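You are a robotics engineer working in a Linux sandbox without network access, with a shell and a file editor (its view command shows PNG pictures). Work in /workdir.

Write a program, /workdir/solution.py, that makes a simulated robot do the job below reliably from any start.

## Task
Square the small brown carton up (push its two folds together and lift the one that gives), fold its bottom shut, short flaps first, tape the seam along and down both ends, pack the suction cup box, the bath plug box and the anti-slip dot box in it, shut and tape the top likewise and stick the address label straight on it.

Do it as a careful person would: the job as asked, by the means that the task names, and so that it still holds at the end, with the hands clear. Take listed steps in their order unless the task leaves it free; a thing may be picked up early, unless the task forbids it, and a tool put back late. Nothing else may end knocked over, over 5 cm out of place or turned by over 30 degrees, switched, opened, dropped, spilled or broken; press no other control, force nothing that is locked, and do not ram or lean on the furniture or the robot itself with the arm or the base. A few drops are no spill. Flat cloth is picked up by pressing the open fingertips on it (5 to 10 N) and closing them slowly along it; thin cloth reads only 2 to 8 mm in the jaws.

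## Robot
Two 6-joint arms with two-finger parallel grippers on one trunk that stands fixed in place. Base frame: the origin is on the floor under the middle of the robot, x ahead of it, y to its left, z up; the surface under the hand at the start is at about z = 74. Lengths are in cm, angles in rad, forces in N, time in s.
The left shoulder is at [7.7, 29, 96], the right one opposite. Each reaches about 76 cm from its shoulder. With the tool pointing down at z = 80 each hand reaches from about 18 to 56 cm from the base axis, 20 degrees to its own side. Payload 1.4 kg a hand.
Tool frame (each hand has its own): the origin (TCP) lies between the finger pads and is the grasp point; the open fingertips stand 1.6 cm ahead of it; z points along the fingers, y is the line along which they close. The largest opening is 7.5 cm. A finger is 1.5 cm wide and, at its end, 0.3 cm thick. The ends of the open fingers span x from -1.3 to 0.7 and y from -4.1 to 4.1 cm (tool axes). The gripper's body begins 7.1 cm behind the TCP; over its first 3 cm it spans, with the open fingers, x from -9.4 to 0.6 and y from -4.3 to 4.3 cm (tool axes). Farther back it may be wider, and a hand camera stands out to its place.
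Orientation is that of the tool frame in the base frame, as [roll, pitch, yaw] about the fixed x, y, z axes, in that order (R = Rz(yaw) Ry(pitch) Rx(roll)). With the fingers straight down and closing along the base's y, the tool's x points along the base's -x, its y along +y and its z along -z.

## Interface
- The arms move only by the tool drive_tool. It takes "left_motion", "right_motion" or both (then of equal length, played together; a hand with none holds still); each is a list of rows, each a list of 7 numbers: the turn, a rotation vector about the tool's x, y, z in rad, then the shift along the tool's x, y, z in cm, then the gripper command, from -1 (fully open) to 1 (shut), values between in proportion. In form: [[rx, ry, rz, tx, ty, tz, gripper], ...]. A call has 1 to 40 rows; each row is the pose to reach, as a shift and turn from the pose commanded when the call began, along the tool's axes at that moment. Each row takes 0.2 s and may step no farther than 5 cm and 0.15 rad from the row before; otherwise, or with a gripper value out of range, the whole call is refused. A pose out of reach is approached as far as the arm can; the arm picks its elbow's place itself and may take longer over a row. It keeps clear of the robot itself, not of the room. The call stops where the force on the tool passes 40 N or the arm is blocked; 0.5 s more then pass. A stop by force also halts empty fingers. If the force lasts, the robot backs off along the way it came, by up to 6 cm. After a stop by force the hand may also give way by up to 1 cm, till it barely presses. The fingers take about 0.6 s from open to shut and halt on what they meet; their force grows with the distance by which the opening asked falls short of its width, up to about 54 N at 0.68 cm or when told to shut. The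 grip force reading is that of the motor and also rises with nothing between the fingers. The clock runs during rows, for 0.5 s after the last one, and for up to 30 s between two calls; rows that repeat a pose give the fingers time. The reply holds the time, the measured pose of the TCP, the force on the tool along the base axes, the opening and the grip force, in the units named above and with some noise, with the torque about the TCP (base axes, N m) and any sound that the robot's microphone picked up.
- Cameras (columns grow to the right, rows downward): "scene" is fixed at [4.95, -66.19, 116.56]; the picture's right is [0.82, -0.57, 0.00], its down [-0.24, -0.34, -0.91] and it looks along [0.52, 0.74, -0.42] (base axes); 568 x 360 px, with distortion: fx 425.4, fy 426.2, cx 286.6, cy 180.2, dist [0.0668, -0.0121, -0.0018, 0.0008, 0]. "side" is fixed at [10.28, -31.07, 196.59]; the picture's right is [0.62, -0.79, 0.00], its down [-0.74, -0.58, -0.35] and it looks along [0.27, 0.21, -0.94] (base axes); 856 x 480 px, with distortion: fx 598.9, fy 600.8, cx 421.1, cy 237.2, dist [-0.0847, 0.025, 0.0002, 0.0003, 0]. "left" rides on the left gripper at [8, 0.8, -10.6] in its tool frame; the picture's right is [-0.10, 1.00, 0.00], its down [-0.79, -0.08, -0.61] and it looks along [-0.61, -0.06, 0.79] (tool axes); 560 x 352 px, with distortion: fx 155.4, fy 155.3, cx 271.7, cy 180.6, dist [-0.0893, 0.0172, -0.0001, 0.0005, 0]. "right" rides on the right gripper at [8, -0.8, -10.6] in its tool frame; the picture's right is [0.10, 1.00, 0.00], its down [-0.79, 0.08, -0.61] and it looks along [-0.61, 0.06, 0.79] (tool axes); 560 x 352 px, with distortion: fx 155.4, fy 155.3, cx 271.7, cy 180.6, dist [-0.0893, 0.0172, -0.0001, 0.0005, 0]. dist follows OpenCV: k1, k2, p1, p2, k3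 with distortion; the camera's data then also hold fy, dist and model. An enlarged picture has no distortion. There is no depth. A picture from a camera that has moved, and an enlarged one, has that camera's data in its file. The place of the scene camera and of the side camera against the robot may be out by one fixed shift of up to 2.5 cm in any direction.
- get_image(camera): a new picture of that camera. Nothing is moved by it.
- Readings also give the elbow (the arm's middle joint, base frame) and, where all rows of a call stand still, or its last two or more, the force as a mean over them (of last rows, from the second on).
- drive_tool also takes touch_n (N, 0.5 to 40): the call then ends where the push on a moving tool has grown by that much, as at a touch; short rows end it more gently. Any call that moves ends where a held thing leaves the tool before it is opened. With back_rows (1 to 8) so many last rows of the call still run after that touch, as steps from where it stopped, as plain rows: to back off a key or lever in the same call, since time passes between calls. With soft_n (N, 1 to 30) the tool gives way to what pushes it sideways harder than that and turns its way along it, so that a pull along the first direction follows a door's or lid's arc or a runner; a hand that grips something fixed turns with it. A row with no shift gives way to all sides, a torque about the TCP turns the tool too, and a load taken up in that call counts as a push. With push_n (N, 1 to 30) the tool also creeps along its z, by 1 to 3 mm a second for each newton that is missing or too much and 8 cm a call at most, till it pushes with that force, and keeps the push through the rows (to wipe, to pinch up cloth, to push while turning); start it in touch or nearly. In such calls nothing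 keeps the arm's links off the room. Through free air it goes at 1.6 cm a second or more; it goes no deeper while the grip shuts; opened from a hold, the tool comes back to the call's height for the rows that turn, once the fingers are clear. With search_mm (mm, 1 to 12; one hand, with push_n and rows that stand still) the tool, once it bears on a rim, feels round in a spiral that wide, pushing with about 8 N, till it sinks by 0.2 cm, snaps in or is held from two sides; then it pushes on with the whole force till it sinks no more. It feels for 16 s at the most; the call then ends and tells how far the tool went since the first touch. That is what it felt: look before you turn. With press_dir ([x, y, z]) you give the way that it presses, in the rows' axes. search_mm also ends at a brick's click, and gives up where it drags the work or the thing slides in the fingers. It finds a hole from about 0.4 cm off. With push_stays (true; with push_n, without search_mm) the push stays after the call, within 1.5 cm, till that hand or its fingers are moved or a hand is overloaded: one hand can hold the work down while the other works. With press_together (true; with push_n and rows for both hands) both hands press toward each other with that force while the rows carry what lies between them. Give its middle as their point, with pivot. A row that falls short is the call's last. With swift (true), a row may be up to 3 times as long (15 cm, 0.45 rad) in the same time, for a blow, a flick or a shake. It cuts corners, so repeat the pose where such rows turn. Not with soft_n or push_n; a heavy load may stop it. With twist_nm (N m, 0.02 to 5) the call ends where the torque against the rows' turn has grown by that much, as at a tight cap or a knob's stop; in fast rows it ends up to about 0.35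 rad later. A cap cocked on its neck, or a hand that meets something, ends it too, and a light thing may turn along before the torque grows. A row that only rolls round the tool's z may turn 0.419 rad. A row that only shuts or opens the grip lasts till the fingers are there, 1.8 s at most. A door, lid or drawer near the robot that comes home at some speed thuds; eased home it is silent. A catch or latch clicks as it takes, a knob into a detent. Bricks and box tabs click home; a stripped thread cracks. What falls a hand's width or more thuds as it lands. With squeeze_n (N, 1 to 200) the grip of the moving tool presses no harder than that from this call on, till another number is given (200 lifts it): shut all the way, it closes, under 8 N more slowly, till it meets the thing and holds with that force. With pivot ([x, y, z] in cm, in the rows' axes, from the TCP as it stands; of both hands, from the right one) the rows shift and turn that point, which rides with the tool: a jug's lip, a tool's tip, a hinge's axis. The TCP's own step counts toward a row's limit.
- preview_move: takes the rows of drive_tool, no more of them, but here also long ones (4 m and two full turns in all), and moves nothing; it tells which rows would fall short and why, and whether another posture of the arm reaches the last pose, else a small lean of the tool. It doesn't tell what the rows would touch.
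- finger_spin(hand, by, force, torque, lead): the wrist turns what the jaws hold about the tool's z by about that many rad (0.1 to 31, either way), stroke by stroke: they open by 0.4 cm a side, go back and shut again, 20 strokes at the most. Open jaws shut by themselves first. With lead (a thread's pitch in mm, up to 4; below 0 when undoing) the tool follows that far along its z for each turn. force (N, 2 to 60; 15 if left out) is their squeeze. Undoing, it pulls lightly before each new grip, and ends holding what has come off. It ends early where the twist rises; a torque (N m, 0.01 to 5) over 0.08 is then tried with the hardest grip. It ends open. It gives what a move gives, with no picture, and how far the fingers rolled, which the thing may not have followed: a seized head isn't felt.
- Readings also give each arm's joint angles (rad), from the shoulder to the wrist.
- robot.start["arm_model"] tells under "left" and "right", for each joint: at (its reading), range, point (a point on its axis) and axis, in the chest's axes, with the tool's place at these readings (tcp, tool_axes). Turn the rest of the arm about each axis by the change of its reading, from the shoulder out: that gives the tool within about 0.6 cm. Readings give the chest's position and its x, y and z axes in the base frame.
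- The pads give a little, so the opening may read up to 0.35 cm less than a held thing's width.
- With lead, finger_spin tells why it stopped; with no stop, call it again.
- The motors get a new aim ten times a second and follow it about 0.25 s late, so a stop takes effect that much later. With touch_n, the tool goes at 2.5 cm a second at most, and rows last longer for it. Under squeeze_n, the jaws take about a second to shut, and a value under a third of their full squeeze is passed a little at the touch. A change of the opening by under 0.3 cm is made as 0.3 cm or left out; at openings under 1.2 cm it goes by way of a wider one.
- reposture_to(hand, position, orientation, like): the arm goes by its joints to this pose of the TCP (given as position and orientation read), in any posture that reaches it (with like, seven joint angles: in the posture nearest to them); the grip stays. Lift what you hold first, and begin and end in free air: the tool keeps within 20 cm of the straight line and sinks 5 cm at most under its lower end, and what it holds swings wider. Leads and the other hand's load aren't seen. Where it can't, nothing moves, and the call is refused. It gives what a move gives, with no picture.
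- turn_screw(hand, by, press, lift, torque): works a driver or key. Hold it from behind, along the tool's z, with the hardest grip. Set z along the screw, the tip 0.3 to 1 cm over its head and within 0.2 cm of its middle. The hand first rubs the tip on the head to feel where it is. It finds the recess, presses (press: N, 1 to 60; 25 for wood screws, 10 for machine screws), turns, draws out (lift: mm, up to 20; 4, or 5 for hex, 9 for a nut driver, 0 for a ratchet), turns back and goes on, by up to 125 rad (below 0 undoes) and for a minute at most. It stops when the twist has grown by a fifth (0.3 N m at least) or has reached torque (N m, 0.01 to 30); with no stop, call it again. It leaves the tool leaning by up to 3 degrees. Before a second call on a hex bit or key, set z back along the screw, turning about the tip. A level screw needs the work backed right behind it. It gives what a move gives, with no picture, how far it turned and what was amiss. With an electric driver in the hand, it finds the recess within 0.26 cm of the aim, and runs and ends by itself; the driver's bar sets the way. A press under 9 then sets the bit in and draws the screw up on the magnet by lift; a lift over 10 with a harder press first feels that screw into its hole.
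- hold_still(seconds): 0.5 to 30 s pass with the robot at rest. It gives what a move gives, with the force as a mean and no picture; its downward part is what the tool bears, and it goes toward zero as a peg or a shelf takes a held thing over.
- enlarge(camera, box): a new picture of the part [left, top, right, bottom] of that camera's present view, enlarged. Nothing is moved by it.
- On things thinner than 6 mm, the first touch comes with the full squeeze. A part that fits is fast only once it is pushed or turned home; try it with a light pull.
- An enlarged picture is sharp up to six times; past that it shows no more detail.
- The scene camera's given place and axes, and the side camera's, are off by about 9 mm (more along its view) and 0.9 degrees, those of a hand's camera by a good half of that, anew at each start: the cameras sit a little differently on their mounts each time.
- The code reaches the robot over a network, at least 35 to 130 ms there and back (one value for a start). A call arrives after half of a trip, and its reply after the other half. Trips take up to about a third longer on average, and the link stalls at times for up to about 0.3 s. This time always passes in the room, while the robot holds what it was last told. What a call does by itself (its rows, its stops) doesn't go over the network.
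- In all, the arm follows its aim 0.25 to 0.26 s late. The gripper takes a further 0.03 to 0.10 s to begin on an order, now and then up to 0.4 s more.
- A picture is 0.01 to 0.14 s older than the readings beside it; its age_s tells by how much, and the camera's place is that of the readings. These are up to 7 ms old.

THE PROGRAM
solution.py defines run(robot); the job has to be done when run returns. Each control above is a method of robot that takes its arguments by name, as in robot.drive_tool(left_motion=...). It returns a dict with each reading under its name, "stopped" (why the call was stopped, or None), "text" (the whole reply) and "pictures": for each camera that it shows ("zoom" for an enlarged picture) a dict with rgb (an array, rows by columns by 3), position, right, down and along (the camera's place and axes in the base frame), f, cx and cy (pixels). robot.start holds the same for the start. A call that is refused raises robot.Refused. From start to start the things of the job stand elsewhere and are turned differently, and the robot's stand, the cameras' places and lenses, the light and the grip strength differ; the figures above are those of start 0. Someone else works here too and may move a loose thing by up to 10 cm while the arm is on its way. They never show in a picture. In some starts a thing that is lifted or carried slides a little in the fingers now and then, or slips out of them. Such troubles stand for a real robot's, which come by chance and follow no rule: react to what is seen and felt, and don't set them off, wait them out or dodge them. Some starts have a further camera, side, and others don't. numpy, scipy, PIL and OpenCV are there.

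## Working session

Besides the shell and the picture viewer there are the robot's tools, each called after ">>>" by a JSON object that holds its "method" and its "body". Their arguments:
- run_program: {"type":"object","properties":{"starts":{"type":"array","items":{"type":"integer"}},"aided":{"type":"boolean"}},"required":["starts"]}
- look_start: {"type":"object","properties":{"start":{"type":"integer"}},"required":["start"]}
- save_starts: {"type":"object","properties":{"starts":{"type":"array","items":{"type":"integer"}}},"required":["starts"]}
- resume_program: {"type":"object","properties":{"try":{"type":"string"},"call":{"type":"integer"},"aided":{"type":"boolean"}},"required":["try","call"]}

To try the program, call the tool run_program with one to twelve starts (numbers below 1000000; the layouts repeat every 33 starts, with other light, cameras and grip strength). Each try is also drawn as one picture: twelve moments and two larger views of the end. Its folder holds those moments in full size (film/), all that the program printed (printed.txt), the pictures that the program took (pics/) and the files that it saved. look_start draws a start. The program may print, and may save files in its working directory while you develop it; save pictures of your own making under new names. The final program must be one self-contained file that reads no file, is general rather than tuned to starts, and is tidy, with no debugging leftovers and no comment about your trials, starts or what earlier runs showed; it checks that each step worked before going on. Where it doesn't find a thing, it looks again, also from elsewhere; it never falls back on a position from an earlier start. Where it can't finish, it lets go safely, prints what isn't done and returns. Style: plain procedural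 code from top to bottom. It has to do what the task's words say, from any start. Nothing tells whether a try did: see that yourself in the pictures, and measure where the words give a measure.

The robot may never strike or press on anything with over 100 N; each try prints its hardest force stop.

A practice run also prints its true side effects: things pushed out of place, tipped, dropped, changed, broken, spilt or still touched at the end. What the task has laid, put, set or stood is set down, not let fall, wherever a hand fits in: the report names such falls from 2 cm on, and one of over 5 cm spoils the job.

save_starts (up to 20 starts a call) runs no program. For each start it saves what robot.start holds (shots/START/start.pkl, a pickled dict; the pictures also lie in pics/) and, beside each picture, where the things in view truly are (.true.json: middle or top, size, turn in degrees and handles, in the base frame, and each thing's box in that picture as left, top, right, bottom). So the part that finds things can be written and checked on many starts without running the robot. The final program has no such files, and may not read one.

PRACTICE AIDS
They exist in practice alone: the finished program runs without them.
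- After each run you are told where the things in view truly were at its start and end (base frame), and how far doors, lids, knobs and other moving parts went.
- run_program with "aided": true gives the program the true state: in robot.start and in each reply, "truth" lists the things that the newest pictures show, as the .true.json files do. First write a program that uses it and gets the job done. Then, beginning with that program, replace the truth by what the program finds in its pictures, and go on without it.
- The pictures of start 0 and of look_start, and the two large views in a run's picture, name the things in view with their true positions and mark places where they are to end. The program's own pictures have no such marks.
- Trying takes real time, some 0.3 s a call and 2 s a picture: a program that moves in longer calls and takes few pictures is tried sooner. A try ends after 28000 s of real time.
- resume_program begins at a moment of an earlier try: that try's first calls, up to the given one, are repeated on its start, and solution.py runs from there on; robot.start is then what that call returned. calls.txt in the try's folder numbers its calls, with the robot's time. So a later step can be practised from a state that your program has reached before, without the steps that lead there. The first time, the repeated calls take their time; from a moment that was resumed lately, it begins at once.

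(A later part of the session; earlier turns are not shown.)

>>> {"method": "run_program", "body": {"starts": [135,139,142,145,146,147,148,149], "aided": true}}

```text
start 135: the program ran to its end; ended at 958 s after 536 calls; force stops 0; side effects: none; picture: runs/070_start135/film.png
truly, at the start (base frame, cm): suction cup box middle [35.9, 9.5, 75.8], turned 148.0 degrees; small brown carton inside top [46.9, -8.0, 81.8], turned -91.0 degrees; bath plug box middle [50.8, 10.2, 75.5], turned 12.0 degrees; anti-slip dot box middle [37.9, 26.4, 75.3], turned 142.0 degrees; address label middle [64.6, 13.0, 81.5], turned -91.0 degrees; small brown carton front bottom flap middle [42.4, -7.9, 74.2], turned to 0.0 degrees (shut 90.0, open 0.0); small brown carton left bottom flap middle [42.9, -4.4, 74.8], turned to 0.0 degrees (shut 90.0, open 0.0); small brown carton back bottom flap middle [42.1, -22.9, 75.1], turned to 0.0 degrees (shut 90.0, open 0.0); small brown carton right bottom flap middle [42.4, -26.4, 74.4], turned to -0.0 degrees (shut 90.0, open 0.0); small brown carton left wall middle [51.4, -4.6, 74.8], turned to 2.0 degrees (shut 90.0, open 0.0); small brown carton back wall middle [51.0, -23.1, 75.1], turned to 178.0 degrees (shut 90.0, open 0.0); small brown carton right wall middle [50.9, -26.7, 74.4], turned to 2.0 degrees (shut 90.0, open 0.0); small brown carton left top flap middle [59.9, -4.8, 74.8], turned to 0.0 degrees (shut 90.0, open 0.0); small brown carton front top flap middle [60.2, -8.4, 74.2], turned to 0.0 degrees (shut 90.0, open 0.0); small brown carton back top flap middle [59.8, -23.3, 75.1], turned to 0.0 degrees (shut 90.0, open 0.0); small brown carton right top flap middle [59.4, -26.8, 74.4],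 turned to -0.0 degrees (shut 90.0, open 0.0)
truly, at the end (base frame, cm): small brown carton middle [46.8, -4.2, 79.2], turned -38.0 degrees; suction cup box middle [39.7, -14.6, 76.5], turned -38.0 degrees; small brown carton inside top [42.1, -10.2, 74.8], turned -38.0 degrees; bath plug box middle [50.7, -11.0, 76.2], turned -38.0 degrees; anti-slip dot box middle [41.4, -5.3, 76.0], turned -37.0 degrees; address label middle [64.6, 13.0, 81.5], turned -91.0 degrees; small brown carton back top flap middle [37.9, -16.6, 88.1], turned to 0.4 degrees (shut 90.0, open 0.0); blue tape gun middle [47.9, -50.4, 76.9], turned 30.0 degrees; small brown carton back wall middle [37.8, -16.6, 79.2], turned to 92.6 degrees (shut 90.0, open 0.0); small brown carton right top flap middle [48.0, -15.1, 83.8], turned to 91.6 degrees (shut 90.0, open 0.0); small brown carton right wall middle [51.1, -17.3, 79.2], turned to 87.4 degrees (shut 90.0, open 0.0); small brown carton back bottom flap middle [40.2, -13.6, 74.2], turned to 90.0 degrees (shut 90.0, open 0.0); small brown carton left top flap middle [36.6, -5.7, 83.8], turned to 92.5 degrees (shut 90.0, open 0.0); small brown carton right bottom flap middle [48.0, -15.1, 74.5], turned to 89.7 degrees (shut 90.0, open 0.0); small brown carton front top flap middle [46.8, -4.2, 88.1], turned to 0.4 degrees (shut 90.0, open 0.0); small brown carton left wall middle [33.5, -3.5, 79.2], turned to 87.4 degrees (shut 90.0, open 0.0)
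truly, parts that move: small brown carton front bottom flap turns from 90 (shut) to 0 (open) degrees: 0 at the start, -1.6 to 90.6 on the way, 90 at the end; small brown carton left bottom flap turns from 90 (shut) to 0 (open) degrees: 0 at the start, 0 to 163.7 on the way, 89.7 at the end; small brown carton back bottom flap turns from 90 (shut) to 0 (open) degrees: 0 at the start, -7.9 to 90.6 on the way, 90 at the end; small brown carton right bottom flap turns from 90 (shut) to 0 (open) degrees: -0 at the start, -0.9 to 165.3 on the way, 89.7 at the end; small brown carton left wall turns from 90 (shut) to 0 (open) degrees: 2 at the start, 2 to 135 on the way, 87.4 at the end; small brown carton back wall turns from 90 (shut) to 0 (open) degrees: 178 at the start, 45 to 178 on the way, 92.6 at the end; small brown carton right wall turns from 90 (shut) to 0 (open) degrees: 2 at the start, 2 to 135 on the way, 87.4 at the end; small brown carton left top flap turns from 90 (shut) to 0 (open) degrees: 0 at the start, 0 to 149.8 on the way, 92.5 at the end
Could not tape the bottom: the gun was moved.
Could not fold the short top flaps: the short flaps do not stay down.
Could not fold the short top flaps: the short flaps do not stay down.
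Could not fold the short top flaps: the short flaps do not stay down.
Could not fold the short top flaps: the short flaps do not stay down.

start 139: the program ran to its end; ended at 1366 s after 585 calls; force stops 0; side effects: none; picture: runs/070_start139/film.png
truly, at the start (base frame, cm): suction cup box middle [58.8, 19.8, 75.8], turned 174.0 degrees; small brown carton inside top [43.3, -15.8, 81.8], turned -96.0 degrees; bath plug box middle [53.3, 7.2, 75.5], turned 154.0 degrees; anti-slip dot box middle [41.0, 26.1, 75.3], turned -57.0 degrees; address label middle [62.8, 3.6, 81.5], turned -96.0 degrees; small brown carton front bottom flap middle [38.9, -15.3, 74.2], turned to 0.0 degrees (shut 90.0, open 0.0); small brown carton left bottom flap middle [39.7, -11.8, 74.8], turned to 0.0 degrees (shut 90.0, open 0.0); small brown carton back bottom flap middle [37.2, -30.2, 75.1], turned to 0.0 degrees (shut 90.0, open 0.0); small brown carton left wall middle [48.1, -12.8, 74.8], turned to 2.0 degrees (shut 90.0, open 0.0); small brown carton right bottom flap middle [37.2, -33.7, 74.4], turned to -0.0 degrees (shut 90.0, open 0.0); small brown carton back wall middle [46.0, -31.2, 75.1], turned to 178.0 degrees (shut 90.0, open 0.0); small brown carton right wall middle [45.6, -34.7, 74.4], turned to 2.0 degrees (shut 90.0, open 0.0); small brown carton left top flap middle [56.5, -13.8, 74.8], turned to 0.0 degrees (shut 90.0, open 0.0); small brown carton front top flap middle [56.5, -17.3, 74.2], turned to 0.0 degrees (shut 90.0, open 0.0); small brown carton back top flap middle [54.8, -32.2, 75.1], turned to 0.0 degrees (shut 90.0, open 0.0); small brown carton right top flap middle [54.0, -35.6, 74.4], turned to -0.0 degrees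 (shut 90.0, open 0.0)
truly, at the end (base frame, cm): small brown carton middle [47.7, 0.9, 79.2], turned -44.0 degrees; suction cup box middle [43.8, -9.4, 76.5], turned -81.0 degrees; small brown carton inside top [42.4, -4.6, 74.8], turned -44.0 degrees; bath plug box middle [50.9, -6.3, 76.2], turned 136.0 degrees; anti-slip dot box middle [31.2, -21.8, 75.3], turned -61.0 degrees; address label middle [62.8, 3.6, 81.5], turned -97.0 degrees; door lever middle [17.4, 46.2, 102.1], turned to -0.0 degrees (shut 0.0, open 40.0); small brown carton back top flap middle [37.5, -10.6, 88.1], turned to -1.2 degrees (shut 90.0, open 0.0); small brown carton back wall middle [37.5, -10.6, 79.3], turned to 92.4 degrees (shut 90.0, open 0.0); small brown carton right top flap middle [50.7, -12.6, 87.7], turned to 0.1 degrees (shut 90.0, open 0.0); small brown carton left top flap middle [34.6, 2.9, 87.7], turned to -0.2 degrees (shut 90.0, open 0.0); small brown carton right wall middle [50.7, -12.6, 79.3], turned to 87.6 degrees (shut 90.0, open 0.0); blue tape gun middle [42.0, -59.0, 76.9], turned 21.0 degrees; small brown carton back bottom flap middle [40.2, -7.9, 74.2], turned to 89.9 degrees (shut 90.0, open 0.0); small brown carton left wall middle [34.6, 2.9, 79.3], turned to 87.6 degrees (shut 90.0, open 0.0); small brown carton right bottom flap middle [47.8, -10.1, 74.6], turned to 89.7 degrees (shut 90.0, open 0.0)
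truly, parts that move: small brown carton front bottom flap turns from 90 (shut) to 0 (open) degrees: 0 at the start, -4.1 to 90.6 on the way, 89.9 at the end; small brown carton left bottom flap turns from 90 (shut) to 0 (open) degrees: 0 at the start, 0 to 163.9 on the way, 89.7 at the end; small brown carton back bottom flap turns from 90 (shut) to 0 (open) degrees: 0 at the start, -7.8 to 90.6 on the way, 89.9 at the end; small brown carton left wall turns from 90 (shut) to 0 (open) degrees: 2 at the start, 2 to 135 on the way, 87.6 at the end; small brown carton right bottom flap turns from 90 (shut) to 0 (open) degrees: -0 at the start, -1.1 to 160.9 on the way, 89.7 at the end; small brown carton back wall turns from 90 (shut) to 0 (open) degrees: 178 at the start, 45 to 178 on the way, 92.4 at the end; small brown carton right wall turns from 90 (shut) to 0 (open) degrees: 2 at the start, 2 to 135 on the way, 87.6 at the end; small brown carton left top flap turns from 90 (shut) to 0 (open) degrees: 0 at the start, -1.2 to 11.5 on the way, -0.2 at the end
Could not pack the bath plug box: the bath plug box was moved.
Could not pack the anti-slip dot box: the carton is not to be seen.
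Could not get clear: the carton is not to be seen.
Could not pack the anti-slip dot box: the carton is not to be seen.
Could not pack the anti-slip dot box: the box does not reach the carton's floor.
Could not pack the anti-slip dot box: the box does not reach the carton's floor.

start 142: the program ran to its end; ended at 915 s after 558 calls; force stops 0; side effects: none; picture: runs/070_start142/film.png
truly, at the start (base frame, cm): suction cup box middle [48.2, 16.7, 75.8], turned 176.0 degrees; small brown carton inside top [45.0, -5.4, 81.8], turned -79.0 degrees; bath plug box middle [48.3, 35.4, 75.5], turned 170.0 degrees; anti-slip dot box middle [37.8, 32.3, 75.3], turned 71.0 degrees; address label middle [67.3, 17.4, 81.5], turned -116.0 degrees; small brown carton left bottom flap middle [40.4, -2.8, 74.8], turned to 0.0 degrees (shut 90.0, open 0.0); small brown carton front bottom flap middle [40.7, -6.3, 74.2], turned to 0.0 degrees (shut 90.0, open 0.0); small brown carton left wall middle [48.7, -1.1, 74.8], turned to 2.0 degrees (shut 90.0, open 0.0); small brown carton back bottom flap middle [43.7, -21.0, 75.1], turned to 0.0 degrees (shut 90.0, open 0.0); small brown carton right bottom flap middle [44.7, -24.4, 74.4], turned to -0.0 degrees (shut 90.0, open 0.0); door lever middle [17.3, 54.4, 102.1], turned to -0.0 degrees (shut 0.0, open 40.0); small brown carton back wall middle [52.4, -19.2, 75.1], turned to 178.0 degrees (shut 90.0, open 0.0); small brown carton left top flap middle [57.0, 0.6, 74.8], turned to 0.0 degrees (shut 90.0, open 0.0); small brown carton right wall middle [53.1, -22.7, 74.4], turned to 2.0 degrees (shut 90.0, open 0.0); small brown carton front top flap middle [58.1, -2.8, 74.2], turned to 0.0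 degrees (shut 90.0, open 0.0); small brown carton back top flap middle [61.1, -17.5, 75.1], turned to 0.0 degrees (shut 90.0, open 0.0)
truly, at the end (base frame, cm): small brown carton middle [46.1, -3.8, 79.2], turned -36.0 degrees; address label middle [40.0, -12.5, 84.5], turned -126.0 degrees; door lever middle [17.3, 54.4, 102.1], turned to -0.0 degrees (shut 0.0, open 40.0); small brown carton back top flap middle [39.8, -13.5, 84.3], turned to 90.2 degrees (shut 90.0, open 0.0); small brown carton back wall middle [37.5, -16.6, 79.2], turned to 92.6 degrees (shut 90.0, open 0.0); small brown carton right top flap middle [47.6, -14.7, 83.9], turned to 89.9 degrees (shut 90.0, open 0.0); small brown carton left top flap middle [35.9, -5.7, 83.9], turned to 89.9 degrees (shut 90.0, open 0.0); small brown carton right wall middle [50.8, -16.8, 79.2], turned to 87.4 degrees (shut 90.0, open 0.0); small brown carton front top flap middle [43.8, -6.9, 84.3], turned to 90.2 degrees (shut 90.0, open 0.0); small brown carton back bottom flap middle [39.8, -13.5, 74.2], turned to 90.0 degrees (shut 90.0, open 0.0); blue tape gun middle [49.3, -46.5, 76.9], turned 6.0 degrees; small brown carton left wall middle [32.8, -3.6, 79.2], turned to 87.4 degrees (shut 90.0, open 0.0)
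truly, parts that move: small brown carton left bottom flap turns from 90 (shut) to 0 (open) degrees: 0 at the start, 0 to 165 on the way, 89.9 at the end; small brown carton front bottom flap turns from 90 (shut) to 0 (open) degrees: 0 at the start, -3.6 to 90.7 on the way, 90.1 at the end; small brown carton left wall turns from 90 (shut) to 0 (open) degrees: 2 at the start, 2 to 135 on the way, 87.4 at the end; small brown carton back bottom flap turns from 90 (shut) to 0 (open) degrees: 0 at the start, -8.4 to 90.7 on the way, 90 at the end; small brown carton right bottom flap turns from 90 (shut) to 0 (open) degrees: -0 at the start, -0 to 165.6 on the way, 89.8 at the end; door lever turns from 0 (shut) to 40 (open) degrees: -0 at the start, -0 to -0 on the way, -0 at the end; small brown carton back wall turns from 90 (shut) to 0 (open) degrees: 178 at the start, 45 to 178 on the way, 92.6 at the end; small brown carton left top flap turns from 90 (shut) to 0 (open) degrees: 0 at the start, 0 to 149.3 on the way, 89.9 at the end

start 145: the program ran to its end; ended at 963 s after 582 calls; force stops 0; side effects: none; picture: runs/070_start145/film.png
truly, at the start (base frame, cm): small brown carton middle [36.9, -14.8, 74.2], turned -102.0 degrees; suction cup box middle [39.8, 16.4, 75.8], turned -29.0 degrees; small brown carton inside top [32.5, -13.9, 81.8], turned -102.0 degrees; bath plug box middle [50.2, 1.3, 75.5], turned -158.0 degrees; anti-slip dot box middle [49.9, 32.5, 75.3], turned -70.0 degrees; address label middle [64.0, 6.4, 81.5], turned -78.0 degrees; small brown carton left bottom flap middle [29.3, -9.6, 74.8], turned to 0.0 degrees (shut 90.0, open 0.0); small brown carton left wall middle [37.6, -11.4, 74.8], turned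 to 2.0 degrees (shut 90.0, open 0.0); small brown carton front bottom flap middle [28.2, -12.9, 74.2], turned to 0.0 degrees (shut 90.0, open 0.0); small brown carton left top flap middle [46.0, -13.2, 74.8], turned to 0.0 degrees (shut 90.0, open 0.0); small brown carton front top flap middle [45.6, -16.7, 74.2], turned to 0.0 degrees (shut 90.0, open 0.0); small brown carton back bottom flap middle [25.1, -27.6, 75.1], turned to 0.0 degrees (shut 90.0, open 0.0); small brown carton back wall middle [33.7, -29.4, 75.1], turned to 178.0 degrees (shut 90.0, open 0.0); small brown carton back top flap middle [42.4, -31.3, 75.1], turned to 0.0 degrees (shut 90.0, open 0.0); leaflet middle [67.0, -23.5, 87.3], turned -95.0 degrees; label feeder middle [67.2, 7.1, 77.7], turned -78.0 degrees
truly, at the end (base frame, cm): small brown carton middle [47.4, -6.0, 79.2], turned -42.0 degrees; address label middle [40.5, -14.2, 84.5], turned -132.0 degrees; door lever middle [13.3, 50.7, 102.1], turned to -0.0 degrees (shut 0.0, open 40.0); small brown carton back top flap middle [40.0, -14.9, 84.3], turned to 90.2 degrees (shut 90.0, open 0.0); small brown carton back wall middle [37.4, -17.7, 79.2], turned to 91.7 degrees (shut 90.0, open 0.0); small brown carton right top flap middle [47.8, -16.8, 83.9], turned to 89.9 degrees (shut 90.0, open 0.0); small brown carton left top flap middle [37.0, -6.8, 83.9], turned to 89.9 degrees (shut 90.0, open 0.0); small brown carton right wall middle [50.7, -19.3, 79.2], turned to 88.3 degrees (shut 90.0, open 0.0); small brown carton front top flap middle [44.8, -8.8, 84.3], turned to 90.2 degrees (shut 90.0, open 0.0); small brown carton left wall middle [34.0, -4.4, 79.2], turned to 88.3 degrees (shut 90.0, open 0.0); small brown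 carton left bottom flap middle [37.0, -6.8, 74.5], turned to 89.7 degrees (shut 90.0, open 0.0); blue tape gun middle [50.6, -56.1, 76.9], turned -4.0 degrees; leaflet middle [67.0, -23.5, 87.3], turned -95.0 degrees; spare tape roll middle [66.2, 34.8, 76.4], turned 175.0 degrees
truly, parts that move: small brown carton left bottom flap turns from 90 (shut) to 0 (open) degrees: 0 at the start, 0 to 163.9 on the way, 89.7 at the end; small brown carton left wall turns from 90 (shut) to 0 (open) degrees: 2 at the start, 2 to 135 on the way, 88.3 at the end; small brown carton front bottom flap turns from 90 (shut) to 0 (open) degrees: 0 at the start, -10.2 to 90.6 on the way, 90 at the end; small brown carton left top flap turns from 90 (shut) to 0 (open) degrees: 0 at the start, 0 to 149.5 on the way, 89.9 at the end; small brown carton front top flap turns from 90 (shut) to 0 (open) degrees: 0 at the start, -7.6 to 90.3 on the way, 90.2 at the end; small brown carton back bottom flap turns from 90 (shut) to 0 (open) degrees: 0 at the start, -24.5 to 90.6 on the way, 90 at the end; small brown carton back wall turns from 90 (shut) to 0 (open) degrees: 178 at the start, 45 to 178 on the way, 91.7 at the end; small brown carton back top flap turns from 90 (shut) to 0 (open) degrees: 0 at the start, 0 to 90.3 on the way, 90.2 at the end
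Could not pack the suction cup box: the suction cup box was moved.

start 146: the program ran to its end; ended at 689 s after 339 calls; force stops 0; side effects: none; picture: runs/070_start146/film.png
truly, at the start (base frame, cm): small brown carton middle [40.3, -16.7, 74.2], turned -86.0 degrees; suction cup box middle [42.6, 2.9, 75.8], turned -48.0 degrees; small brown carton inside top [35.8, -17.1, 81.8], turned -86.0 degrees; bath plug box middle [57.1, 3.9, 75.5], turned 120.0 degrees; anti-slip dot box middle [56.2, 16.9, 75.3], turned 134.0 degrees; address label middle [66.2, 3.2, 81.5], turned -96.0 degrees; small brown carton front bottom flap middle [31.4, -17.4, 74.2], turned to 0.0 degrees (shut 90.0, open 0.0); small brown carton left bottom flap middle [31.5, -13.9, 74.8], turned to 0.0 degrees (shut 90.0, open 0.0); small brown carton back bottom flap middle [32.5, -32.3, 75.1], turned to 0.0 degrees (shut 90.0, open 0.0); small brown carton left wall middle [40.0, -13.2, 74.8], turned to 2.0 degrees (shut 90.0, open 0.0); small brown carton back wall middle [41.4, -31.7, 75.1], turned to 178.0 degrees (shut 90.0, open 0.0); small brown carton right bottom flap middle [33.2, -35.8, 74.4], turned to -0.0 degrees (shut 90.0, open 0.0); small brown carton right wall middle [41.7, -35.2, 74.4], turned to 2.0 degrees (shut 90.0, open 0.0); small brown carton front top flap middle [49.1, -16.1, 74.2], turned to 0.0 degrees (shut 90.0, open 0.0); small brown carton left top flap middle [48.5, -12.6, 74.8], turned to 0.0 degrees (shut 90.0, open 0.0); small brown carton back top flap middle [50.2, -31.0, 75.1], turned to 0.0 degrees (shut 90.0, open 0.0)
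truly, at the end (base frame, cm): small brown carton middle [33.8, -17.0, 86.6], turned -38.0 degrees; suction cup box middle [40.9, 16.8, 75.8], turned 0.0 degrees; small brown carton inside top [38.5, -11.0, 91.1], turned -38.0 degrees; bath plug box middle [57.1, 3.9, 75.5], turned 120.0 degrees; anti-slip dot box middle [56.2, 16.9, 75.3], turned 134.0 degrees; address label middle [66.2, 3.2, 81.5], turned -96.0 degrees; door lever middle [19.7, 46.3, 102.1], turned to -0.0 degrees (shut 0.0, open 40.0); small brown carton front bottom flap middle [36.1, -14.0, 91.7], turned to 90.5 degrees (shut 90.0, open 0.0); small brown carton right bottom flap middle [44.7, -15.6, 90.8], turned to 97.5 degrees (shut 90.0, open 0.0); small brown carton right wall middle [47.6, -18.1, 86.6], turned to 87.4 degrees (shut 90.0, open 0.0); small brown carton front top flap middle [33.8, -17.0, 77.8], turned to 0.9 degrees (shut 90.0, open 0.0); small brown carton left bottom flap middle [32.8, -6.7, 90.7], turned to 99.5 degrees (shut 90.0, open 0.0); small brown carton back bottom flap middle [41.4, -8.4, 91.7], turned to 90.5 degrees (shut 90.0, open 0.0); small brown carton right top flap middle [47.6, -18.1, 78.2], turned to -0.0 degrees (shut 90.0, open 0.0); small brown carton left wall middle [30.0, -4.3, 86.6], turned to 87.4 degrees (shut 90.0, open 0.0); small brown carton back wall middle [43.8, -5.4, 86.6], turned to 92.6 degrees (shut 90.0, open 0.0)
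truly, parts that move: small brown carton front bottom flap turns from 90 (shut) to 0 (open) degrees: 0 at the start, -6.6 to 90.7 on the way, 90.5 at the end; small brown carton left bottom flap turns from 90 (shut) to 0 (open) degrees: 0 at the start, 0 to 166.1 on the way, 99.5 at the end; small brown carton back bottom flap turns from 90 (shut) to 0 (open) degrees: 0 at the start, -14.5 to 90.5 on the way, 90.5 at the end; small brown carton left wall turns from 90 (shut) to 0 (open) degrees: 2 at the start, 2 to 135 on the way, 87.4 at the end; small brown carton back wall turns from 90 (shut) to 0 (open) degrees: 178 at the start, 45 to 178 on the way, 92.6 at the end; small brown carton right bottom flap turns from 90 (shut) to 0 (open) degrees: -0 at the start, -0 to 163.1 on the way, 97.5 at the end; small brown carton right wall turns from 90 (shut) to 0 (open) degrees: 2 at the start, 2 to 135 on the way, 87.4 at the end; small brown carton front top flap turns from 90 (shut) to 0 (open) degrees: 0 at the start, -3.8 to 9.8 on the way, 0.9 at the end
Could not fold the long bottom flaps: the long flaps do not stay half shut.
Could not fold the long bottom flaps: the long flaps do not stay half shut.
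Could not tape the bottom: the gun slipped from the fingers.
Could not tape the bottom: the roller does not get over the edge.
Could not tape the bottom: the gun slipped from the fingers.
Could not tape the bottom: the tape does not catch.

start 147: the program ran to its end; ended at 1406 s after 721 calls; force stops 0; side effects: order cups was dropped, not set down; picture: runs/070_start147/film.png
truly, at the start (base frame, cm): small brown carton middle [43.5, -6.1, 74.2], turned -90.0 degrees; suction cup box middle [42.7, 15.8, 75.8], turned -97.0 degrees; small brown carton inside top [39.0, -6.1, 81.8], turned -90.0 degrees; bath plug box middle [39.3, 40.5, 75.5], turned -1.0 degrees; anti-slip dot box middle [30.1, 21.3, 75.3], turned 120.0 degrees; address label middle [60.2, 20.3, 81.5], turned -99.0 degrees; small brown carton left bottom flap middle [35.0, -2.5, 74.8], turned to 0.0 degrees (shut 90.0, open 0.0); small brown carton front bottom flap middle [34.6, -6.1, 74.2], turned to 0.0 degrees (shut 90.0, open 0.0); small brown carton back bottom flap middle [34.6, -21.0, 75.1], turned to 0.0 degrees (shut 90.0, open 0.0); small brown carton left wall middle [43.5, -2.6, 74.8], turned to 2.0 degrees (shut 90.0, open 0.0); small brown carton right bottom flap middle [35.0, -24.6, 74.4], turned to -0.0 degrees (shut 90.0, open 0.0); small brown carton back wall middle [43.5, -21.1, 75.1], turned to 178.0 degrees (shut 90.0, open 0.0); small brown carton right wall middle [43.5, -24.6, 74.4], turned to 2.0 degrees (shut 90.0, open 0.0); small brown carton left top flap middle [52.0, -2.6, 74.8], turned to 0.0 degrees (shut 90.0, open 0.0); small brown carton front top flap middle [52.4, -6.1, 74.2], turned to 0.0 degrees (shut 90.0, open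 0.0); label feeder middle [63.5, 19.8, 77.7], turned -99.0 degrees
truly, at the end (base frame, cm): small brown carton middle [47.0, -5.7, 79.2], turned -47.0 degrees; address label middle [43.7, -9.0, 84.5], turned -137.0 degrees; small brown carton back top flap middle [38.8, -13.9, 84.3], turned to 90.2 degrees (shut 90.0, open 0.0); small brown carton back wall middle [36.0, -16.5, 79.2], turned to 91.8 degrees (shut 90.0, open 0.0); small brown carton right top flap middle [46.5, -16.5, 83.9], turned to 90.0 degrees (shut 90.0, open 0.0); small brown carton right wall middle [49.1, -19.3, 79.2], turned to 88.2 degrees (shut 90.0, open 0.0); small brown carton left top flap middle [36.6, -5.6, 83.9], turned to 90.0 degrees (shut 90.0, open 0.0); small brown carton front top flap middle [44.2, -8.3, 84.3], turned to 90.3 degrees (shut 90.0, open 0.0); blue tape gun middle [47.4, -45.2, 76.9], turned -1.0 degrees; small brown carton back bottom flap middle [38.8, -13.9, 74.2], turned to 90.0 degrees (shut 90.0, open 0.0); door lever middle [3.4, 52.7, 102.1], turned to -0.0 degrees (shut 0.0, open 40.0); small brown carton left wall middle [33.9, -2.9, 79.2], turned to 88.2 degrees (shut 90.0, open 0.0); spare tape roll middle [58.1, 45.0, 76.4], turned -176.0 degrees; label feeder middle [63.5, 19.7, 77.7], turned -99.0 degrees; spare tape roll middle [66.8, 34.5, 76.4], turned -176.0 degrees; leaflet middle [67.1, -13.1, 87.3], turned -87.0 degrees
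truly, parts that move: small brown carton left bottom flap turns from 90 (shut) to 0 (open) degrees: 0 at the start, 0 to 164.6 on the way, 89.7 at the end; small brown carton front bottom flap turns from 90 (shut) to 0 (open) degrees: 0 at the start, -3 to 90.7 on the way, 90 at the end; small brown carton back bottom flap turns from 90 (shut) to 0 (open) degrees: 0 at the start, -8.3 to 90.7 on the way, 90 at the end; small brown carton left wall turns from 90 (shut) to 0 (open) degrees: 2 at the start, 2 to 135 on the way, 88.2 at the end; small brown carton right bottom flap turns from 90 (shut) to 0 (open) degrees: -0 at the start, -0 to 162.1 on the way, 89.7 at the end; small brown carton back wall turns from 90 (shut) to 0 (open) degrees: 178 at the start, 45 to 178 on the way, 91.8 at the end; small brown carton right wall turns from 90 (shut) to 0 (open) degrees: 2 at the start, 2 to 135 on the way, 88.2 at the end; small brown carton left top flap turns from 90 (shut) to 0 (open) degrees: 0 at the start, -16.1 to 149.5 on the way, 90 at the end
Could not pack the anti-slip dot box: the carton is not to be seen.
Could not tape the top: the tape does not hold the seam.
Could not tape the top: the tape does not hold the seam.

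start 148: the program ran to its end; ended at 1308 s after 671 calls; force stops 16, the hardest at 50 N; side effects: none; picture: runs/070_start148/film.png
truly, at the start (base frame, cm): suction cup box middle [52.0, 37.4, 75.8], turned -10.0 degrees; small brown carton inside top [34.2, 2.2, 81.8], turned -97.0 degrees; bath plug box middle [32.7, 20.8, 75.5], turned -149.0 degrees; anti-slip dot box middle [40.9, 46.9, 75.3], turned 173.0 degrees; address label middle [56.3, 23.4, 81.5], turned -72.0 degrees; small brown carton front bottom flap middle [29.8, 2.8, 74.2], turned to 0.0 degrees (shut 90.0, open 0.0); small brown carton back bottom flap middle [28.0, -12.1, 75.1], turned to 0.0 degrees (shut 90.0, open 0.0); small brown carton left bottom flap middle [30.6, 6.2, 74.8], turned to 0.0 degrees (shut 90.0, open 0.0); small brown carton back wall middle [36.8, -13.2, 75.1], turned to 178.0 degrees (shut 90.0, open 0.0); small brown carton left wall middle [39.0, 5.2, 74.8], turned to 2.0 degrees (shut 90.0, open 0.0); small brown carton front top flap middle [47.4, 0.7, 74.2], turned to 0.0 degrees (shut 90.0, open 0.0); small brown carton left top flap middle [47.4, 4.2, 74.8], turned to 0.0 degrees (shut 90.0, open 0.0); small brown carton back top flap middle [45.6, -14.2, 75.1], turned to 0.0 degrees (shut 90.0, open 0.0); label feeder middle [59.5, 24.4, 77.7], turned -72.0 degrees; leaflet middle [68.0, -5.1, 87.3], turned -84.0 degrees; spare tape roll middle [56.4, 51.8, 76.4], turned -174.0 degrees
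truly, at the end (base frame, cm): small brown carton middle [44.1, 2.0, 79.2], turned -36.0 degrees; suction cup box middle [37.7, -8.9, 77.2], turned -29.0 degrees; small brown carton inside top [39.6, -4.2, 74.8], turned -36.0 degrees; bath plug box middle [45.1, -8.0, 76.2], turned 135.0 degrees; anti-slip dot box middle [39.1, 0.7, 76.0], turned -43.0 degrees; address label middle [56.3, 23.4, 81.5], turned -72.0 degrees; small brown carton back top flap middle [34.9, -9.7, 88.1], turned to 6.9 degrees (shut 90.0, open 0.0); small brown carton back wall middle [34.7, -10.1, 79.2], turned to 87.6 degrees (shut 90.0, open 0.0); blue tape gun middle [49.3, -41.7, 76.9], turned 40.0 degrees; small brown carton right top flap middle [45.6, -8.3, 84.9], turned to 74.5 degrees (shut 90.0, open 0.0); small brown carton right wall middle [48.5, -10.5, 79.2], turned to 92.4 degrees (shut 90.0, open 0.0); small brown carton front top flap middle [44.1, 2.0, 88.1], turned to 0.8 degrees (shut 90.0, open 0.0); small brown carton left top flap middle [33.3, 0.1, 84.1], turned to 87.6 degrees (shut 90.0, open 0.0); small brown carton left wall middle [30.3, 2.5, 79.2], turned to 92.4 degrees (shut 90.0, open 0.0); small brown carton back bottom flap middle [36.9, -7.0, 74.2], turned to 90.0 degrees (shut 90.0, open 0.0); label feeder middle [59.5, 24.4, 77.7], turned -72.0 degrees
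truly, parts that move: small brown carton front bottom flap turns from 90 (shut) to 0 (open) degrees: 0 at the start, -10.8 to 90.7 on the way, 90 at the end; small brown carton back bottom flap turns from 90 (shut) to 0 (open) degrees: 0 at the start, -25.2 to 90.8 on the way, 90 at the end; small brown carton left bottom flap turns from 90 (shut) to 0 (open) degrees: 0 at the start, 0 to 165.9 on the way, 89.7 at the end; small brown carton back wall turns from 90 (shut) to 0 (open) degrees: 178 at the start, 45 to 178 on the way, 87.6 at the end; small brown carton left wall turns from 90 (shut) to 0 (open) degrees: 2 at the start, 2 to 135 on the way, 92.4 at the end; small brown carton front top flap turns from 90 (shut) to 0 (open) degrees: 0 at the start, -7.5 to 16.3 on the way, 0.8 at the end; small brown carton left top flap turns from 90 (shut) to 0 (open) degrees: 0 at the start, -21.2 to 150 on the way, 87.6 at the end; small brown carton back top flap turns from 90 (shut) to 0 (open) degrees: 0 at the start, -3 to 19.8 on the way, 6.9 at the end
Could not pack the suction cup box: the suction cup box slipped from the fingers.
Could not pack the suction cup box: the suction cup box slipped from the fingers.
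Could not pack the anti-slip dot box: the carton is not to be seen.
Could not fold the long top flaps: the long flaps do not stay half shut.
Could not fold the long top flaps: the long flaps do not stay half shut.
Could not fold the long top flaps: the long flaps do not stay half shut.
Could not fold the long top flaps: the long flaps do not stay half shut.

start 149: the program ran to its end; ended at 1333 s after 717 calls; force stops 0; side effects: none; picture: runs/070_start149/film.png
truly, at the start (base frame, cm): small brown carton middle [40.3, -13.2, 74.2], turned -87.0 degrees; suction cup box middle [33.3, 4.2, 75.8], turned -97.0 degrees; small brown carton inside top [35.8, -13.4, 81.8], turned -87.0 degrees; bath plug box middle [53.1, 8.4, 75.5], turned -111.0 degrees; anti-slip dot box middle [36.4, 26.7, 75.3], turned -35.0 degrees; address label middle [62.2, 10.0, 81.5], turned -92.0 degrees; small brown carton left bottom flap middle [31.6, -10.1, 74.8], turned to 0.0 degrees (shut 90.0, open 0.0); small brown carton front bottom flap middle [31.4, -13.7, 74.2], turned to 0.0 degrees (shut 90.0, open 0.0); small brown carton left wall middle [40.1, -9.7, 74.8], turned to 2.0 degrees (shut 90.0, open 0.0); small brown carton back bottom flap middle [32.1, -28.6, 75.1], turned to 0.0 degrees (shut 90.0, open 0.0); small brown carton left top flap middle [48.6, -9.3, 74.8], turned to 0.0 degrees (shut 90.0, open 0.0); small brown carton front top flap middle [49.1, -12.8, 74.2], turned to 0.0 degrees (shut 90.0, open 0.0); small brown carton back wall middle [41.0, -28.2, 75.1], turned to 178.0 degrees (shut 90.0, open 0.0); small brown carton back top flap middle [49.9, -27.8, 75.1], turned to 0.0 degrees (shut 90.0, open 0.0); label feeder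 middle [65.5, 9.9, 77.7], turned -92.0 degrees; door lever middle [13.3, 48.6, 102.1], turned to -0.0 degrees (shut 0.0, open 40.0)
truly, at the end (base frame, cm): small brown carton middle [46.8, -3.8, 79.2], turned -37.0 degrees; address label middle [40.7, -12.3, 84.5], turned -127.0 degrees; door lever middle [13.3, 48.6, 102.1], turned to -0.0 degrees (shut 0.0, open 40.0); small brown carton back top flap middle [40.3, -13.4, 84.3], turned to 90.3 degrees (shut 90.0, open 0.0); small brown carton back wall middle [38.0, -16.4, 79.2], turned to 91.6 degrees (shut 90.0, open 0.0); small brown carton right top flap middle [48.3, -14.6, 83.9], turned to 90.0 degrees (shut 90.0, open 0.0); small brown carton left top flap middle [36.6, -5.7, 83.9], turned to 90.0 degrees (shut 90.0, open 0.0); small brown carton front top flap middle [44.6, -6.9, 84.3], turned to 90.2 degrees (shut 90.0, open 0.0); small brown carton right wall middle [51.4, -16.8, 79.2], turned to 88.4 degrees (shut 90.0, open 0.0); small brown carton left wall middle [33.4, -3.5, 79.2], turned to 88.4 degrees (shut 90.0, open 0.0); blue tape gun middle [46.3, -53.3, 76.9], turned 9.0 degrees; spare tape roll middle [67.1, 35.9, 76.4], turned 178.0 degrees
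truly, parts that move: small brown carton left bottom flap turns from 90 (shut) to 0 (open) degrees: 0 at the start, 0 to 165.4 on the way, 89.8 at the end; small brown carton front bottom flap turns from 90 (shut) to 0 (open) degrees: 0 at the start, -3.7 to 90.6 on the way, 90 at the end; small brown carton left wall turns from 90 (shut) to 0 (open) degrees: 2 at the start, 2 to 135 on the way, 88.4 at the end; small brown carton back bottom flap turns from 90 (shut) to 0 (open) degrees: 0 at the start, -16.4 to 90.6 on the way, 90 at the end; small brown carton left top flap turns from 90 (shut) to 0 (open) degrees: 0 at the start, 0 to 149.3 on the way, 90 at the end; small brown carton front top flap turns from 90 (shut) to 0 (open) degrees: 0 at the start, -15.9 to 90.3 on the way, 90.2 at the end; small brown carton back wall turns from 90 (shut) to 0 (open) degrees: 178 at the start, 45 to 178 on the way, 91.6 at the end; small brown carton back top flap turns from 90 (shut) to 0 (open) degrees: 0 at the start, 0 to 90.3 on the way, 90.3 at the end
Could not pack the anti-slip dot box: the anti-slip dot box slipped from the fingers.
Could not get clear: the anti-slip dot box slipped from the fingers.
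Could not tape the top: the tape does not hold the seam.
Could not tape the top: the tape does not hold the seam.
```

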